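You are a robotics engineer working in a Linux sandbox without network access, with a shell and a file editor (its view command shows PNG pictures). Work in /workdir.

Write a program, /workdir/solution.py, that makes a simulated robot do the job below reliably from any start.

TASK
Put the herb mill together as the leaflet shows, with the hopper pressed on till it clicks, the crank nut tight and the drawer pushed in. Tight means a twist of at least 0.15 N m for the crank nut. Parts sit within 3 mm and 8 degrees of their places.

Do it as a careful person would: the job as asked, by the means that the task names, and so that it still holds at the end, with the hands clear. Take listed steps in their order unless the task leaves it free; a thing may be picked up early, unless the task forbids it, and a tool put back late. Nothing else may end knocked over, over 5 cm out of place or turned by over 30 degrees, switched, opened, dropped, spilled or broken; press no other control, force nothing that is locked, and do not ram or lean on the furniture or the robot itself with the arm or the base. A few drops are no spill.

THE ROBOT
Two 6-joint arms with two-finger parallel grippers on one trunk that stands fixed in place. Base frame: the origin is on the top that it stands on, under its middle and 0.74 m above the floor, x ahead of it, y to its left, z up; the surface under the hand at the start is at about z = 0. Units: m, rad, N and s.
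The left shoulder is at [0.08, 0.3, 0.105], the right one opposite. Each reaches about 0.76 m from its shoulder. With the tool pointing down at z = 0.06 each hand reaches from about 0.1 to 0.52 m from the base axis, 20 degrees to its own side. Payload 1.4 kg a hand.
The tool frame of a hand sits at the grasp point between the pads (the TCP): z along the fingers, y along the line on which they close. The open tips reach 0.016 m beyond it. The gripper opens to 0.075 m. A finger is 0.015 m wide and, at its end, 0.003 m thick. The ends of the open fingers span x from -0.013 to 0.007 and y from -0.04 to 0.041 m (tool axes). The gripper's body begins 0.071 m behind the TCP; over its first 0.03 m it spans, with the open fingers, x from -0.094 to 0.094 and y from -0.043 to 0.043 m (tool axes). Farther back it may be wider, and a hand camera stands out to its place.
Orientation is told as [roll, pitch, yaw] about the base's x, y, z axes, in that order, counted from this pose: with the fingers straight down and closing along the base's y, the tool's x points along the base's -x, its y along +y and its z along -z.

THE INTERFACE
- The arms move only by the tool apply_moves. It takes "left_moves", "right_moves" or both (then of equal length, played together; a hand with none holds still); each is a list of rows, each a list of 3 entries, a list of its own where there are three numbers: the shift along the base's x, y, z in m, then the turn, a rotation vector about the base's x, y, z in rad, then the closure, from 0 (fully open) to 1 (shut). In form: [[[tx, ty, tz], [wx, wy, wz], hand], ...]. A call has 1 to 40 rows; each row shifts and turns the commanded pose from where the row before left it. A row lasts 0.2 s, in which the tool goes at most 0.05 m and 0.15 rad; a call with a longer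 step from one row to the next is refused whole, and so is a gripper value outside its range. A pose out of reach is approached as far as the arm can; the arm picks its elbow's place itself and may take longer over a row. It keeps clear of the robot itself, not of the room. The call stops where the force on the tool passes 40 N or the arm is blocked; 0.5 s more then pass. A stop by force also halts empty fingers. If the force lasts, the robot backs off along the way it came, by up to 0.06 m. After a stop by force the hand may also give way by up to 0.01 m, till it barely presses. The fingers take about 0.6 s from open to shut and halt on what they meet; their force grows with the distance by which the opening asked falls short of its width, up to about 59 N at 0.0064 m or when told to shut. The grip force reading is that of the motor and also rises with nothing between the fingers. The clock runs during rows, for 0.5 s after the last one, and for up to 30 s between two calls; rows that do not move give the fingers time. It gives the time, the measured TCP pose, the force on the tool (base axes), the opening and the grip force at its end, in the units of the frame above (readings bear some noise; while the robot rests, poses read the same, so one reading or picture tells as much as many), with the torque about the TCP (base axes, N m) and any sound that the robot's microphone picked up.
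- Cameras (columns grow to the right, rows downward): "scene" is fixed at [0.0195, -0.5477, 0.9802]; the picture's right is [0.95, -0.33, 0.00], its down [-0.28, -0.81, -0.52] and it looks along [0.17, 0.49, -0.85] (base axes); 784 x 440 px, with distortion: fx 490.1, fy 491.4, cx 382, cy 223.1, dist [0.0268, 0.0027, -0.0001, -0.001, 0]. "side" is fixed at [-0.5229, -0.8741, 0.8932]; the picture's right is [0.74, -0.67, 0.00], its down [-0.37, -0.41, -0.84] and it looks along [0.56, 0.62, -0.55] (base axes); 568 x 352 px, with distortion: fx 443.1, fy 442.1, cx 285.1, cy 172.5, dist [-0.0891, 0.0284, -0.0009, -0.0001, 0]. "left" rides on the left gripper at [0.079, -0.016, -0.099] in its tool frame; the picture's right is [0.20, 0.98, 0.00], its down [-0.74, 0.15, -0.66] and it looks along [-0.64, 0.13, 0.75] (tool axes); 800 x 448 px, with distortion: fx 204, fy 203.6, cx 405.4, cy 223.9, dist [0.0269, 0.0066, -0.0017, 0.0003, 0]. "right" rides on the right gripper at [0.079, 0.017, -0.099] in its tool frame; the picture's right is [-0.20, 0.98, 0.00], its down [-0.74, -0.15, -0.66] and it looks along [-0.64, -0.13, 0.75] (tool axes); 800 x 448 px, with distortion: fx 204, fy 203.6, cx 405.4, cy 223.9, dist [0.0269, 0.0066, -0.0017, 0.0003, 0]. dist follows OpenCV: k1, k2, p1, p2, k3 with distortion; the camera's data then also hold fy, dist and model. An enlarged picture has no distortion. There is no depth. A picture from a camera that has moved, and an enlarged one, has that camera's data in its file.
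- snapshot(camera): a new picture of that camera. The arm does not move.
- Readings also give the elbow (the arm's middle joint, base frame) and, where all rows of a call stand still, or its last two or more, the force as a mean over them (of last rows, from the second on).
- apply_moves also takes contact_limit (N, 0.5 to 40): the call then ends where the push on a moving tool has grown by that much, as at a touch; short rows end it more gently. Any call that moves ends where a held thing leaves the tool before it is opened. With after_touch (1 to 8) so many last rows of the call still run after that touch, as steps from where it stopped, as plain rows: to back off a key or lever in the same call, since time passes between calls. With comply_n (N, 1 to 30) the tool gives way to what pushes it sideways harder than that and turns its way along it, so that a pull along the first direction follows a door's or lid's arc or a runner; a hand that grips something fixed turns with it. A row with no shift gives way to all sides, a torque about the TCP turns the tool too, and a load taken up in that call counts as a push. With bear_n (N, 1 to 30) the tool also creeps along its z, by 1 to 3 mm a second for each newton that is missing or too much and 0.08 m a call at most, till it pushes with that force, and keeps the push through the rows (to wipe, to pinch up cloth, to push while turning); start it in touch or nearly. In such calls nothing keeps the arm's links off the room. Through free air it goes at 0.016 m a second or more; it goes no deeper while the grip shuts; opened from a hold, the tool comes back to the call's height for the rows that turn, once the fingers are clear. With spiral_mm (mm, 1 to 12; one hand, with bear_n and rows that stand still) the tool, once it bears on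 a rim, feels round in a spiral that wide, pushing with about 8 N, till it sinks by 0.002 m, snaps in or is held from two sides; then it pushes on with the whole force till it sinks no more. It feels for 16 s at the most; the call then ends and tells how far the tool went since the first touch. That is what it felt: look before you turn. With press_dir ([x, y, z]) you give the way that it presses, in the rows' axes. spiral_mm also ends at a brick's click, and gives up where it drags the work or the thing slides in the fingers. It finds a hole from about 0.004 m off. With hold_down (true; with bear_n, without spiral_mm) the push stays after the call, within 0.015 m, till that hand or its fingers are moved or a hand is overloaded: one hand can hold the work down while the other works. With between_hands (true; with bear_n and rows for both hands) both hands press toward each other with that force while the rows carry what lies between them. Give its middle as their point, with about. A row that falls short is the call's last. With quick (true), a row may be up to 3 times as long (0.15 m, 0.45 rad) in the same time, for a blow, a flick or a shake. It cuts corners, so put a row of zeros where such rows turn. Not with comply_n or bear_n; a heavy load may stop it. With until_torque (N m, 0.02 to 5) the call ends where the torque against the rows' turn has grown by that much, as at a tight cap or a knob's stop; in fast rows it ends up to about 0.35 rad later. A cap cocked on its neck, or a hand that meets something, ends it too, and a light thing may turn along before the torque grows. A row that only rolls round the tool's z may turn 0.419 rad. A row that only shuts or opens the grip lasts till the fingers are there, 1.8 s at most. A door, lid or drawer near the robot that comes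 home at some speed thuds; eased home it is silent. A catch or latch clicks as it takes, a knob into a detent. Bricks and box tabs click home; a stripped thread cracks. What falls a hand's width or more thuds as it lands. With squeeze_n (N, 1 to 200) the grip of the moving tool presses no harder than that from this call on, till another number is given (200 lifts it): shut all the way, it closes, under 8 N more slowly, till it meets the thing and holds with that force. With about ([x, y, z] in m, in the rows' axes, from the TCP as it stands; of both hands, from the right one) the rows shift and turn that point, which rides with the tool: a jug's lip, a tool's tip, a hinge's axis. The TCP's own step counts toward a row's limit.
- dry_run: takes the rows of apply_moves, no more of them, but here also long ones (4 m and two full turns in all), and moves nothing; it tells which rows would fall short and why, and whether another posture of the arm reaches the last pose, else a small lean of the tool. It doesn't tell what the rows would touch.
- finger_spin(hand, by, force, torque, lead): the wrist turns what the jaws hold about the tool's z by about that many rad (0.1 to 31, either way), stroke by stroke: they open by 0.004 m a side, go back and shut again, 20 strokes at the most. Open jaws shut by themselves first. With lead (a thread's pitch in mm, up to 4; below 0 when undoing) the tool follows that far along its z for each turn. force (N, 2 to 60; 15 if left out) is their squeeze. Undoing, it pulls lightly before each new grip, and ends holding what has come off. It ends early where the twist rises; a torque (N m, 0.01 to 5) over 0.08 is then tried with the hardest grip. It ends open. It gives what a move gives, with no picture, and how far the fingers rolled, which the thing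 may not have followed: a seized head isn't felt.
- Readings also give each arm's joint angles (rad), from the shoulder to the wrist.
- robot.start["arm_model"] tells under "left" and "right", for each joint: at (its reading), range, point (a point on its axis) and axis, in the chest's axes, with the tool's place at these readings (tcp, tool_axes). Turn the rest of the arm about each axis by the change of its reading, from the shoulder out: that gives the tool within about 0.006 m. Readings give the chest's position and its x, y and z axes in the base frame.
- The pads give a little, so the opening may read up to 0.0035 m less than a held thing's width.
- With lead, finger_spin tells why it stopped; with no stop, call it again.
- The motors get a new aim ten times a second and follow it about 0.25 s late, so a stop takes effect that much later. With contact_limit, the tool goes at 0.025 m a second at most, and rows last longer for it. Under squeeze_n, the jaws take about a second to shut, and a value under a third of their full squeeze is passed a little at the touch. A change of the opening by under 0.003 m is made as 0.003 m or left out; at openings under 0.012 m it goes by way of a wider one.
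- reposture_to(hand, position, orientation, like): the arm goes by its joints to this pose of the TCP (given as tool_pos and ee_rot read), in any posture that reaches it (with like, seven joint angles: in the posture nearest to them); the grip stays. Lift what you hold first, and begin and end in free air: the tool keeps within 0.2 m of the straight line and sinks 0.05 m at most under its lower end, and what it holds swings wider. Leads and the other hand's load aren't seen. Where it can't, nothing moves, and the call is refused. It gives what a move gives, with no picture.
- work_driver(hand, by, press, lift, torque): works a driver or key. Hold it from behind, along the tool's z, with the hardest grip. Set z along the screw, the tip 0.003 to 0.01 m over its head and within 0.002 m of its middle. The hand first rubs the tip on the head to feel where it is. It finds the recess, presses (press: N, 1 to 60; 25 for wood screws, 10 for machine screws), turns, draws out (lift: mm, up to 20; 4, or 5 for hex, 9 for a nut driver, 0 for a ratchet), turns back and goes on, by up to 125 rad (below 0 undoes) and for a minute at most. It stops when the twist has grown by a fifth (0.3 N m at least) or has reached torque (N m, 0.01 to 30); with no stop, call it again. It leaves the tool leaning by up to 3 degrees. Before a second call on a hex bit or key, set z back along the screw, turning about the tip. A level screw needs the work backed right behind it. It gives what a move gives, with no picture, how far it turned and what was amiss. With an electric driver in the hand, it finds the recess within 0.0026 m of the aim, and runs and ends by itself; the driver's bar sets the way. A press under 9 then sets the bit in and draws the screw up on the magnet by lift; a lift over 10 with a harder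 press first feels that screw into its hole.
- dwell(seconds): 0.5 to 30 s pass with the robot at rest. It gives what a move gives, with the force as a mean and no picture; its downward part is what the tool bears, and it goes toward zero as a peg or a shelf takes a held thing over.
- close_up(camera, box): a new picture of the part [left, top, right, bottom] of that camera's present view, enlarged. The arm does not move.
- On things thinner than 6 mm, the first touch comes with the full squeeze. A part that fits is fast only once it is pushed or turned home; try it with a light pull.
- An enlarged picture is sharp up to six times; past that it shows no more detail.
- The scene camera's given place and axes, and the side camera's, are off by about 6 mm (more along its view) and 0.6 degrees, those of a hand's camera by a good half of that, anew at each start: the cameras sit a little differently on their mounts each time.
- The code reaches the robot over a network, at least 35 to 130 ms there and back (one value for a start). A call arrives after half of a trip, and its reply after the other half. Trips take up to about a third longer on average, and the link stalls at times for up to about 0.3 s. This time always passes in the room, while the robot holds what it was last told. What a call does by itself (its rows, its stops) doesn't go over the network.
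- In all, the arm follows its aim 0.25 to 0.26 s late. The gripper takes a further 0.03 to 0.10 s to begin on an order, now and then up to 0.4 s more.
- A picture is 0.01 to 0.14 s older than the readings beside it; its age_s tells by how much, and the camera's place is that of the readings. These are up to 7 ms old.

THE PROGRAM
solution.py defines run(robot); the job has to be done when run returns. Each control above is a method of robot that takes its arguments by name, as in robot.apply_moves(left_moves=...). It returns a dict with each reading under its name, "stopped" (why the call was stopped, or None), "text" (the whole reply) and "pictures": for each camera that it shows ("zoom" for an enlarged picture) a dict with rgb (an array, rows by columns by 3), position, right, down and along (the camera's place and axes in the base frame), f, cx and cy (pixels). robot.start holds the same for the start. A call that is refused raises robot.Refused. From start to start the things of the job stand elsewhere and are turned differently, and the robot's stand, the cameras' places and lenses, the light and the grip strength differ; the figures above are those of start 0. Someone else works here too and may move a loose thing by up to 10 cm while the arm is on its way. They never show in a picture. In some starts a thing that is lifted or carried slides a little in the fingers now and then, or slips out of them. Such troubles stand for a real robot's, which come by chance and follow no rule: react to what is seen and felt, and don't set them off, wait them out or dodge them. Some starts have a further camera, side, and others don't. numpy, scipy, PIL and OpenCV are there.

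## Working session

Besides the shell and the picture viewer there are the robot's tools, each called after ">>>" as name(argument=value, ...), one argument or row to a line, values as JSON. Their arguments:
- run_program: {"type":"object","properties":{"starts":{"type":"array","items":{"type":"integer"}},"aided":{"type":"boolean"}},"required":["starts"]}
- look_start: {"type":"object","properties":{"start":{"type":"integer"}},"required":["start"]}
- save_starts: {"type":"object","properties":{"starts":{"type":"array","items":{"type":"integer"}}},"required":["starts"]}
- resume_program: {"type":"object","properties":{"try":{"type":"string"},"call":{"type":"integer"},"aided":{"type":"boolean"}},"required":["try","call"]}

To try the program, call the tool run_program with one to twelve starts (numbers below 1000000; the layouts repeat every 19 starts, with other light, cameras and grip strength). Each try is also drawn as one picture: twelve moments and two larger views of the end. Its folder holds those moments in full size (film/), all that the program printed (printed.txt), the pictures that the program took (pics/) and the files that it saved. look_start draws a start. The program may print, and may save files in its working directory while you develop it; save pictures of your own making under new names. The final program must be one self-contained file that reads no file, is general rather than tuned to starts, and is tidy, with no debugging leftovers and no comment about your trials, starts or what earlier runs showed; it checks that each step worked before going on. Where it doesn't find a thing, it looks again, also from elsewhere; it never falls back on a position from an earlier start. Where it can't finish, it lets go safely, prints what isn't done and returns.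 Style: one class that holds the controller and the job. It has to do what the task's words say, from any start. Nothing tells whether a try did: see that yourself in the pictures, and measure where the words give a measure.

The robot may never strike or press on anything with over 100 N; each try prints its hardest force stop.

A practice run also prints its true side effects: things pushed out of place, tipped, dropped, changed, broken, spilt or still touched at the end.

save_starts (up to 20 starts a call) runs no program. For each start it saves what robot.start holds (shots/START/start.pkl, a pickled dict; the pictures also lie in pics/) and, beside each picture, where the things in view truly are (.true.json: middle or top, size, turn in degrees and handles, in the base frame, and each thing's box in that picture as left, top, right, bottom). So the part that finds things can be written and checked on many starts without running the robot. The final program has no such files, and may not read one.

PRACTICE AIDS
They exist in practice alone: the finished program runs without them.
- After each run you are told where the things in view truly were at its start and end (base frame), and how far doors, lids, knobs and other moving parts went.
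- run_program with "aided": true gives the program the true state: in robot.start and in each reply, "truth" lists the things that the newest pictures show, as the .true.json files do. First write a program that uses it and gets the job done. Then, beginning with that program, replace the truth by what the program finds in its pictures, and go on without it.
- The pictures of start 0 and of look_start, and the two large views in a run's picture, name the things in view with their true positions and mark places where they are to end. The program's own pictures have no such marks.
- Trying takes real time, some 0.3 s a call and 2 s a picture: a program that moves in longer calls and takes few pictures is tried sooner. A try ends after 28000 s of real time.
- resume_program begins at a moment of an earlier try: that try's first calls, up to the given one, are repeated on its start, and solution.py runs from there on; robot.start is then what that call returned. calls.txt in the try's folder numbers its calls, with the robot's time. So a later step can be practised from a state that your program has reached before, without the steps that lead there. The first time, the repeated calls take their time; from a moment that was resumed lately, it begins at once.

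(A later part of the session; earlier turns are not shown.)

View /workdir/runs/031_start0/shank.png

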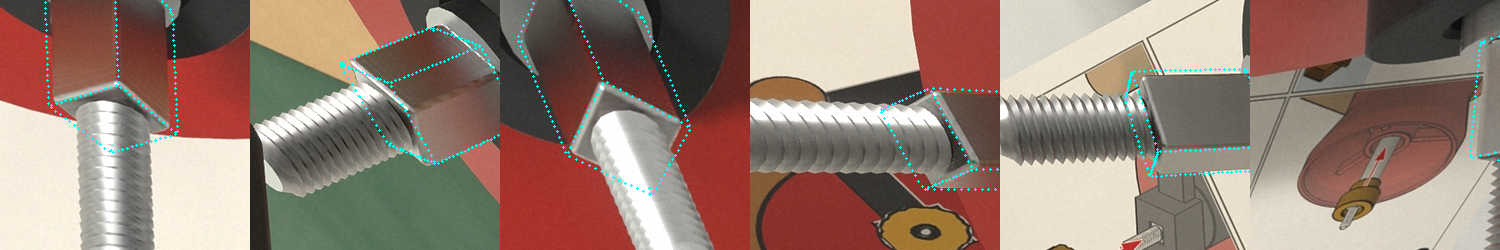

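```bash
cd /workdir; ls; wc -l src/*
```

```text
__pycache__
arm0.pkl
arm0.py
arm10.pkl
arm8.pkl
build.py
core.py
dev_tail.py
ed.py
exp
lg.sh
lib.py
m_arm.py
m_arm2.py
m_arm3.py
m_base.py
m_parts.py
mock.py
mont.py
off.py
ov.py
pics
room.py
runs
shapes0.py
shapes1.py
shots
solution.py
src
start0
t1.py
t2.py
t3.py
t_e.py
t_fingers.py
t_lag.py
t_lay.py
t_match.py
t_ortho.py
t_plan.py
t_scan.py
t_sweep.py
v
vis.py
  187 src/a_geometry.py
  282 src/b_shapes.py
  265 src/c_vision.py
  110 src/d_search.py
   70 src/e_parts.py
  120 src/f_state.py
  215 src/g_motion.py
  210 src/h_looking.py
  172 src/i_handling.py
 1631 total
```

```bash
cd /workdir; cat src/a_geometry.py src/b_shapes.py
```

```text
"""Puts the herb mill together with two soft, imprecise arms.

Every thing is a small model whose edges are matched in the hand cameras' pictures. One Kalman filter
turns those matches into the things' poses and into a calibration of both arms. Each part is then picked,
lined up over its seat under the eyes of both cameras, let down and checked, in the leaflet's order.

Poses are 4 x 4 matrices, and a twist is a shift and a rotation vector about a pose's own origin.
Most helpers take stacks of either. Units are metres and radians.
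"""
from types import SimpleNamespace as Record

import cv2
import numpy as np
from numpy.linalg import norm
from scipy.linalg import block_diag
from scipy.spatial.distance import cdist
from scipy.spatial.transform import Rotation

PI = np.pi
X, Y, Z = 0, 1, 2
UP = np.array([0., 0., 1.])


# ---------------------------------------------------------------- poses

def shift(*where):
    """A translation, given as one vector or as x, y and z."""
    p = np.asarray(where[0], float) if len(where) == 1 else np.stack(np.broadcast_arrays(*where), -1)
    pose = np.tile(np.eye(4), p.shape[:-1] + (1, 1))
    pose[..., :3, 3] = p
    return pose


def turn(axis, angle):
    """A rotation about the X, Y or Z axis."""
    pose = np.tile(np.eye(4), np.shape(angle) + (1, 1))
    i, j = (axis + 1) % 3, (axis + 2) % 3
    pose[..., i, i] = pose[..., j, j] = np.cos(angle)
    pose[..., j, i] = np.sin(angle)
    pose[..., i, j] = -np.sin(angle)
    return pose


def inverse(pose):
    back = pose.copy()
    back[..., :3, :3] = pose[..., :3, :3].swapaxes(-1, -2)
    back[..., :3, 3:] = -back[..., :3, :3] @ pose[..., :3, 3:]
    return back


def moved(pose, points):
    points = np.asarray(points, float)
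    origin = pose[..., :3, 3] if points.ndim == 1 else pose[..., None, :3, 3]
    return points @ pose[..., :3, :3].swapaxes(-1, -2) + origin


def nudged(pose, twist):
    twist = np.asarray(twist, float)
    out = shift(pose[..., :3, 3] + twist[..., :3])
    spin = Rotation.from_rotvec(twist[..., 3:].reshape(-1, 3)).as_matrix()
    out[..., :3, :3] = spin.reshape(twist.shape[:-1] + (3, 3)) @ pose[..., :3, :3]
    return out


def twist_between(a, b):
    """The twist that nudges pose a into pose b."""
    spin = b[..., :3, :3] @ a[..., :3, :3].swapaxes(-1, -2)
    angles = Rotation.from_matrix(spin.reshape(-1, 3, 3)).as_rotvec().reshape(spin.shape[:-1])
    return np.concatenate([b[..., :3, 3] - a[..., :3, 3], angles], -1)


def lever(arm):
    """The matrix that carries a twist over to a point that lies further on by the vector arm."""
    matrix = np.eye(6)
    matrix[:3, 3:] = np.cross(arm, np.eye(3))
    return matrix


def unit(v):
    return v / (norm(v, axis=-1, keepdims=True) + 1e-12)


def spread(*deviations):
    return np.diag(np.square(deviations))


def pose_from(position, axes):
    pose = shift(position)
    pose[:3, :3] = Rotation.from_matrix(axes).as_matrix()
    return pose


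def heading(pose):
    return np.arctan2(pose[..., 1, 0], pose[..., 0, 0])


def wrapped(angle, period=2 * PI):
    return (angle + period / 2) % period - period / 2


def every(*choices):
    """All combinations of the choices, one flat array for each."""
    return [grid.ravel() for grid in np.meshgrid(*choices, indexing="ij")]


def best_of(ratings, poses):
    """The best rating along the first axis, and the pose that has it."""
    return ratings.max(0), poses[ratings.argmax(0), np.arange(ratings.shape[1])]


def thinned(count, most):
    return np.linspace(0, count - 1, min(count, most)).astype(int)


# ---------------------------------------------------------------- the arm

SIDES = ("left", "right")
OTHER = {"left": "right", "right": "left"}
FEET = {"left": shift(.06, .3, 0), "right": shift(.06, -.3, 0)}
SHOULDER = np.array([.02, 0, .1052])
UPPER_ARM, FOREARM, ELBOW_CRANK, WRIST = .264, .245, .06, .0739
WRIST_TO_TCP = np.array([.044, 0, .1664])
JOINT_AXES = (Z, Y, Y, Y, X, Z)
JOINT_RANGE = np.array([[-2.5, -1.536, .5, -1.536, -1.536, -2.06], [2.5, 2.06, 3.054, 1.536, 1.536, 2.06]])
FINGERS_DOWN = turn(Y, PI)
FULL_GAP = .075
LAG, LOAD_LAG = np.array([.007, .019, .015, .015, .014, .013]), np.array([0, .07, .06, 0, 0, 0])
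BACKLASH = np.array([-.003, -.001, -.001, -.002, -.004, -.0035])
DRIFT = .004
STIFFNESS = np.array([80, 80, 80, 10, 10, 10])


def arm_frames(joints):
    """The frames of the six joints and of the tool, from the arm's foot."""
    links = ([0, 0, 0], SHOULDER, [0, 0, UPPER_ARM], [-ELBOW_CRANK, 0, FOREARM], [0, 0, WRIST], [0, 0, 0])
    frames = [np.eye(4)]
    for i, link in enumerate(links):
        frames.append(frames[-1] @ shift(link) @ turn(JOINT_AXES[i], joints[..., i]))
    return frames[1:] + [frames[-1] @ shift(WRIST_TO_TCP)]


def arm_joints(tool):
    """The joints for a tool pose. Out of reach, the elbow comes out below its range."""
    wrist = moved(tool, -WRIST_TO_TCP)
    swing = np.arctan2(wrist[..., Y], wrist[..., X])
    axes = turn(Z, -swing) @ tool
    pitch = np.arctan2(axes[..., X, Z], axes[..., Z, Z]) % (2 * PI)
    out = np.hypot(wrist[..., X], wrist[..., Y]) - SHOULDER[X] - WRIST * np.sin(pitch)
    up = wrist[..., Z] - SHOULDER[Z] - WRIST * np.cos(pitch)
    fore = np.hypot(FOREARM, ELBOW_CRANK)
    cosine = (out ** 2 + up ** 2 - UPPER_ARM ** 2 - fore ** 2) / (2 * UPPER_ARM * fore)
    bend = np.arccos(np.clip(cosine, -1, 1))
    shoulder = np.arctan2(out, up) - np.arctan2(fore * np.sin(bend), UPPER_ARM + fore * np.cos(bend))
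    elbow = bend + np.arctan2(ELBOW_CRANK, FOREARM)
    return np.stack([swing, shoulder, elbow, pitch - shoulder - elbow, -np.arcsin(np.clip(axes[..., Y, Z], -1, 1)),
                     np.arctan2(axes[..., Y, X], axes[..., Y, Y])], -1)


def joint_room(joints):
    return np.minimum(joints - JOINT_RANGE[0], JOINT_RANGE[1] - joints).min(-1)


def joint_twists(frames):
    """The tool's twist for a turn of each joint, as columns."""
    axes = np.array([frame[:3, axis] for frame, axis in zip(frames, JOINT_AXES)])
    arms = np.array([frames[-1][:3, 3] - frame[:3, 3] for frame in frames[:6]])
    return np.vstack([np.cross(axes, arms).T, axes.T])


def overhang(joints):
    """How far the hand hangs out beyond each joint, about its mean; the links sag in proportion."""
    pitch = np.cumsum(joints[..., 1:4], -1)
    links = np.sin(pitch) * [UPPER_ARM, FOREARM, .15] - [.08, .22, .04]
    out = np.zeros(joints.shape)
    out[..., 1:4] = np.cumsum(links[..., ::-1], -1)[..., ::-1]
    return out


def rows_between(a, b, pace):
    """Twists that take the tool from joints a to joints b, each within that share of a row's limits."""
    def steps(count):
        poses = arm_frames(np.linspace(a, b, count + 1))[-1]
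        return twist_between(poses[:-1], poses[1:])

    rough = steps(6)
    longest = max(norm(rough[:, :3], axis=1).max() / .05, norm(rough[:, 3:], axis=1).max() / .15)
    return steps(int(6 * longest / pace) + 1)

# ---------------------------------------------------------------- shapes

# Paints, each a range of redness, log(r / g), and of blueness, log(r b / g / g).
ANY, GREEN, GREY, BOARD, WOOD, RED, BRASS = range(7)
PAINTS = np.array([[-99, 99, -99, 99], [-.9, -.13, -1.2, -.15], [-.13, .13, -.2, .2], [.08, .3, -.32, -.05],
                   [.24, .8, -.47, .05], [.4, 99, .15, 99], [-.13, 1.2, -99, -.48]], np.float32)


def solid(faces=(), paint=ANY, points=(), tangents=(), cones=(), boxes=(), lathes=()):
    """A shape: painted triangles, points along its edges, cones that give outlines, and bodies to keep off."""
    faces = np.reshape(faces, (-1, 3, 3))
    return Record(faces=faces, paints=np.broadcast_to(paint, len(faces)).astype(int),
                  points=np.reshape(points, (-1, 3)), tangents=np.reshape(tangents, (-1, 3)),
                  cones=list(cones), boxes=list(boxes), lathes=list(lathes))


def joined(*shapes):
    stack = {key: np.concatenate([vars(s)[key] for s in shapes]) for key in ("faces", "paints", "points", "tangents")}
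    lists = {key: [item for s in shapes for item in vars(s)[key]] for key in ("cones", "boxes", "lathes")}
    return Record(**stack, **lists)


def placed(pose, shape):
    return solid(moved(pose, shape.faces.reshape(-1, 3)), shape.paints, moved(pose, shape.points),
                 shape.tangents @ pose[:3, :3].T,
                 *[[(pose @ own, size) for own, size in items] for items in (shape.cones, shape.boxes, shape.lathes)])


def wire(corners, step):
    """Visible edges along a chain of corners."""
    corners = np.array(corners, float)
    pieces = []
    for a, b in zip(corners, corners[1:]):
        n = max(1, round(norm(b - a) / step))
        pieces.append(solid(points=a + np.outer((np.arange(n) + .5) / n, b - a), tangents=np.tile(unit(b - a), (n, 1))))
    return joined(*pieces)


def loft(loops, paint):
    """The skin over a stack of four-cornered loops."""
    loops = np.array(loops, float)
    quads = [loops[0], loops[-1]] + [np.array([a[i - 1], a[i], b[i], b[i - 1]])
                                     for a, b in zip(loops, loops[1:]) for i in range(4)]
    return solid([quad[[0, i, i + 1]] for quad in quads for i in (1, 2)], paint)


def block(low, high, paint, step=None):
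    """A box; with a step, its twelve edges are visible."""
    (x0, y0, z0), (x1, y1, z1) = low, high
    loops = [[(x0, y0, z), (x1, y0, z), (x1, y1, z), (x0, y1, z)] for z in (z0, z1)]
    edges = [wire(chain, step) for chain in [loop + loop[:1] for loop in loops] + list(zip(*loops))] if step else []
    return joined(loft(loops, paint), *edges, solid(boxes=[(shift(np.add(low, high) / 2), np.subtract(high, low) / 2)]))


def lathe(profile, paint, step, smooth=(), arc=(0, 2 * PI)):
    """A turned body from (radius, height) corners, with one paint or one for each stretch between them.

    Every corner makes a visible circle, but for those listed as smooth.
    """
    profile = np.array(profile, float)
    span = arc[1] - arc[0]
    around = np.linspace(*arc, int((14 + 450 * profile[:, 0].max()) * span / 2 / PI) + 2)

    def circle(radius, height, angles):
        return np.c_[radius * np.cos(angles), radius * np.sin(angles), np.full(len(angles), height)]

    pieces = [solid(lathes=[(np.eye(4), profile)])]
    for i, (radius, height) in enumerate(profile):
        if radius > 0 and i not in smooth:
            n = max(12, int(radius * span / step))
            angles = arc[0] + (np.arange(n) + .5) / n * span
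            pieces.append(solid(points=circle(radius, height, angles), tangents=circle(1, 0, angles + PI / 2)))
    for low, high, colour in zip(profile, profile[1:], np.broadcast_to(paint, len(profile) - 1)):
        p, q = circle(*low, around), circle(*high, around)
        faces = [np.stack(corners, 1) for corners, radius in (((p[:-1], p[1:], q[1:]), low[0]),
                                                              ((p[:-1], q[:-1], q[1:]), high[0])) if radius > 0]
        count = round((high[1] - low[1]) / step)
        pieces.append(solid(np.concatenate(faces), colour, cones=[(np.eye(4), (*low, *high, count))] * int(count > 0)))
        if span < 2 * PI:
            pieces += [wire([p[end], q[end]], step) for end in (0, -1)]
    return joined(*pieces)


def distance_to(shape, points):
    """The distance of points from the shape's surface; inside a box it is negative."""
    nearest = np.full(len(points), np.inf)
    for pose, half in shape.boxes:
        beyond = np.abs(moved(inverse(pose), points)) - half
        nearest = np.minimum(nearest, norm(np.maximum(beyond, 0), axis=1) + np.minimum(beyond.max(1), 0))
    for pose, profile in shape.lathes:
        local = moved(inverse(pose), points)
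        r, z = np.hypot(local[:, :1], local[:, 1:2]) - profile[:-1, 0], local[:, 2:] - profile[:-1, 1]
        dr, dz = np.diff(profile, axis=0).T
        along = np.clip((r * dr + z * dz) / (dr ** 2 + dz ** 2), 0, 1)
        nearest = np.minimum(nearest, np.hypot(r - along * dr, z - along * dz).min(1))
    return nearest


def reach_of(shape):
    return norm(shape.faces, axis=2).max()


def surface_points(shape, count):
    """Points spread over the shape by area, and their paints."""
    faces = shape.faces
    area = np.cumsum(norm(np.cross(faces[:, 1] - faces[:, 0], faces[:, 2] - faces[:, 0]), axis=1))
    chosen = np.searchsorted(area, (np.arange(count) + .5) / count * area[-1])
    weights = np.random.default_rng(0).dirichlet([1, 1, 1], count)
    return (faces[chosen] * weights[..., None]).sum(1), shape.paints[chosen]


def outposts(shape, count):
    """A few points that span the shape, each as far as can be from those before."""
    points = np.vstack([shape.faces.reshape(-1, 3), surface_points(shape, 300)[0]])
    away, chosen = norm(points - points.mean(0), axis=1), []
    for _ in range(count):
        chosen.append(points[away.argmax()])
        away = np.minimum(away if len(chosen) > 1 else np.inf, norm(points - chosen[-1], axis=1))
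    return np.array(chosen)


# A finger in sections: z, x of its sloping edge, and y of its inner and outer face beyond half the gap.
FINGER = np.array([[.013, -.006, 0, .0023], [-.015, -.032, 0, .0075], [-.033, -.05, .001, .015],
                   [-.051, -.07, .003, .023], [-.061, -.094, .004, .028], [-.073, -.094, .004, .028]])
FINGER_TIP, FINGER_BACK = FINGER[0, 0], .007
PALM = block([-.097, -.049, -.097], [.008, .049, -.073], ANY)


def finger_shapes(gap):
    fingers = []
    for side in (1, -1):
        loops = np.array([[(x, side * (gap / 2 + y), z) for x, y in
                           ((FINGER_BACK, outer), (FINGER_BACK, inner), (edge, inner), (edge, outer))]
                          for z, edge, inner, outer in FINGER])
        chains = [loops[:4, 0], loops[:3, 2], loops[:3, 3], loops[0, :3]]
        fingers.append(joined(loft(loops, GREY), *[wire(chain, .0015) for chain in chains]))
    return fingers


def hand_balls(gap):
    """Balls (x, y, z, radius) in the tool frame that fill the hand."""
    balls = []
    for z in (.012, .008, .002, -.005, -.013, -.023, -.035, -.049, -.063):
        edge, inner, outer = (np.interp(-z, -FINGER[:, 0], FINGER[:, i]) for i in (1, 2, 3))
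        radius = (outer - inner) / 2
        balls += [(x, side * (gap / 2 + inner + radius), z, radius) for side in (1, -1)
                  for x in np.linspace(edge + radius, FINGER_BACK - radius, 3 if z > -.015 else 4)]
    balls += [(x, y, -.085, .018) for x in (-.083, -.058, -.031, -.006) for y in (-.035, 0, .035)]
    balls += [(-.044, 0, -.11, .036), (-.044, 0, -.14, .036), (-.044, 0, -.175, .048)]
    balls += [(.085, 0, -.106, .033), (.05, 0, -.113, .018), (.015, 0, -.119, .016)]
    return np.array(balls)


def ball_faces(centres, radii):
    """Rough skins for balls."""
    corners = np.stack(every(*[(-1.25, 1.25)] * 3), -1)[:, :, None] * np.eye(3)
    return (centres[:, None, None] + radii[:, None, None, None] * corners).reshape(-1, 3, 3)


# Balls that fill the links: the joint whose frame they are in, then x, y, z and radius.
LINK_BALLS = ([(1, 0, 0, z, .045) for z in (.15, .21, .264)]
              + [(2, -.05, 0, z, .045) for z in (.02, .09, .16)] + [(3, 0, 0, 0, .05)])


def base_shape():
    side, front, top, plate, door, roof, hole, step = .05, -.05, .058, .012, .036, .046, .018, .002
    collar = [(.031, top), (.031, .0688), (.0303, .0695), (.0255, .0695), (.0243, .0683), (.0243, top)]
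    slot = .171
    outline = [[(-side, front, top), (side, front, top), (side, side, top), (-side, side, top), (-side, front, top),
                (-side, front, plate), (-door, front, plate), (-door, front, roof), (door, front, roof),
                (door, front, plate), (side, front, plate), (side, front, top)],
               [(side, front, plate), (side, side, plate), (side, side, top)],
               [(side, side, plate), (-side, side, plate), (-side, side, top)],
               [(-side, side, plate), (-side, front, plate)]]
    return joined(block([-.075, -.088, 0], [.075, .062, plate], GREY, 2 * step),
                  block([-side, front, roof], [side, -.025, top], WOOD), block([-side, .025, roof], [side, side, top], WOOD),
                  block([-side, front, roof], [-.025, side, top], WOOD), block([.025, front, roof], [side, side, top], WOOD),
                  block([-side, front, plate], [-door, side, roof], WOOD), block([door, front, plate], [side, side, roof], WOOD),
                  block([-door, .04, plate], [door, side, roof], WOOD),
                  lathe(collar, GREY, step / 2, (1, 4), (slot, PI - slot)),
                  lathe(collar, GREY, step / 2, (1, 4), (PI + slot, 2 * PI - slot)),
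                  lathe([(.037, top), (hole, top), (hole, roof)], WOOD, step / 2, (0,)),
                  lathe([(.008, roof), (.008, .054), (.0045, .054), (.0045, roof)], GREY, step / 2, (0, 3)),
                  *[wire(chain, step) for chain in outline])


def lugs_shape():
    lug = joined(block([.0235, -.0037, 0], [.03, .0037, .0096], ANY, .001), block([.0235, -.0037, .0096], [.03, .0037, .00961], GREY))
    return joined(lug, placed(turn(Z, PI), lug))


def ring_shape():
    wall = [(.0163, 0), (.0235, 0), (.0235, .024), (.0189, .024), (.0163, 0)]
    return joined(lathe(wall, [GREY, ANY, GREY, ANY], .001, (4,)), lugs_shape())


def spindle_shape():
    shaft = [(0, 0), (.004, 0), (.004, .012), (.015, .012), (.0077, .033), (.0058, .033), (.0058, .0875), (0, .0875)]
    thread = [(.003, .099), (.003, .111), (.002, .113), (0, .113)]
    return joined(lathe(shaft, [ANY, ANY, ANY, ANY, GREY, ANY, GREY], .001),
                  block([-.0036, -.0036, .0875], [.0036, .0036, .099], ANY), lathe(thread, GREY, .0007, (0, 1)))


HUB_HEIGHT = .038


def hopper_shape():
    wall = [(.0315, 0), (.0335, 0), (.0335, .026), (.045, .0512), (.045, .06), (.0416, .06), (.0416, .0512),
            (.0285, .022), (.0315, .015), (.0315, 0)]
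    hub = [(.0132, HUB_HEIGHT), (.0132, .0467), (.009, .0467), (.009, HUB_HEIGHT)]
    return joined(lathe(wall, RED, .002, (2, 3, 6, 7, 8, 9)), lathe(hub, RED, .0012, (0, 3)))


def bush_shape():
    wall = [(.0062, 0), (.0083, 0), (.0083, .0075), (.0115, .0075), (.0115, .0187), (.0062, .0187), (.0062, 0)]
    return lathe(wall, [BRASS] * 5 + [ANY], .0007, (6,))


def lid_shape():
    disc = [(.0065, 0), (.0405, 0), (.0405, .0055), (.045, .0055), (.045, .008), (.013, .011), (.013, .021),
            (.0066, .021), (.0065, 0)]
    return lathe(disc, [RED] * 5 + [GREY, GREY, ANY], .0015, (2, 8))


def crank_shape():
    half, top, hole = .0112, .012, .0039
    square = [(hole, hole), (-hole, hole), (-hole, -hole), (hole, -hole), (hole, hole)]
    knob = [(.007, .005), (.01, .016), (.01, .029), (.0065, .034), (0, .034)]
    return joined(block([-half, -half, 0], [half, half, top], GREY, .0012),
                  *[wire([(x, y, z) for x, y in square], .0006) for z in (0, top)],
                  block([half, -.0075, 0], [.0865, .0075, .005], GREY, .002),
                  placed(shift(.0765, 0, 0), lathe(knob, WOOD, .0012, (0, 1, 2, 3))))


def nut_shape():
    wall = [(.0033, 0), (.009, 0), (.009, .0045), (.0126, .0045), (.0126, .014), (.0033, .014), (.0033, 0)]
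    return lathe(wall, [BRASS] * 5 + [ANY], .0007, (6,))


def drawer_shape():
    side, top, back, front, wall, step = .0352, .032, .0565, -.0308, .004, .002
    edges = []
    for x, y, heights in ((side, back, (0, top)), (side - wall, back - wall, (wall, top))):
        edges += [[(-x, front, z), (-x, y, z), (x, y, z), (x, front, z)] for z in heights]
        edges += [[(corner, y, z) for z in heights] for corner in (x, -x)]
    knob = lathe([(.0067, .0387), (.0067, .0447), (.0102, .0447), (.0102, .0567), (0, .0567)], BRASS, step / 2)
    return joined(block([-side, front, 0], [wall - side, back, top], WOOD), block([side - wall, front, 0], [side, back, top], WOOD),
                  block([-side, back - wall, 0], [side, back, top], WOOD), block([-side, front, 0], [side, back, wall], WOOD),
                  block([-.042, -.0387, 0], [.042, front, .0373], WOOD, step),
                  placed(shift(0, 0, .0188) @ turn(X, PI / 2), knob), *[wire(chain, step) for chain in edges])


BOARD_HALF, BOARD_OFFSET, BOARD_TOP = np.array([.165, .15]), .29, .008
# The left board's holder, the leaflet, the walls and the tub, about the point between the boards.
SURROUNDINGS = joined(block([.068, .188, 0], [.112, .232, .018], ANY),
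                      placed(shift(.169, 0, .001) @ turn(Y, .52), block([0, -.21, 0], [.003, .21, .3], ANY)),
                      block([.2, -.21, 0], [.36, .21, .004], ANY), block([.28, -.21, 0], [.32, .21, .19], ANY),
                      block([.37, -1, 0], [1, 1, 1], ANY), block([-1, .57, 0], [1, 1, 1], ANY),
                      block([-.22, -.95, 0], [.15, -.64, .07], ANY))
# The camera's pole, the arms' feet, and the room that the robot keeps free round its shoulders.
STAND = joined(block([-.045, -.045, 0], [.045, .045, 1], ANY),
               *[placed(foot, block([-.04, -half, 0], [.04, half, top], ANY))
                 for foot in FEET.values() for half, top in ((.103, .008), (.04, .05))],
               solid(lathes=[(foot, np.array([(.06, 0), (.06, .14), (0, .17)])) for foot in FEET.values()]))


def board_shape(offset):
    x, y = BOARD_HALF
    rim = [(x, y, BOARD_TOP), (-x, y, BOARD_TOP), (-x, -y, BOARD_TOP), (x, -y, BOARD_TOP), (x, y, BOARD_TOP)]
    return placed(shift(0, offset, 0), joined(block([-x, -y, 0], [x, y, BOARD_TOP], BOARD), wire(rim, .006)))


BENCH = joined(board_shape(BOARD_OFFSET), board_shape(-BOARD_OFFSET), SURROUNDINGS)
BOARD_RIMS = BENCH.points.reshape(2, -1, 3)


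def ground_height(points):
    """The height of the bench under points that are given in its frame."""
    return BOARD_TOP * ((np.abs(points[..., X]) < BOARD_HALF[X])
                        & (np.abs(np.abs(points[..., Y]) - BOARD_OFFSET) < BOARD_HALF[Y]))
```

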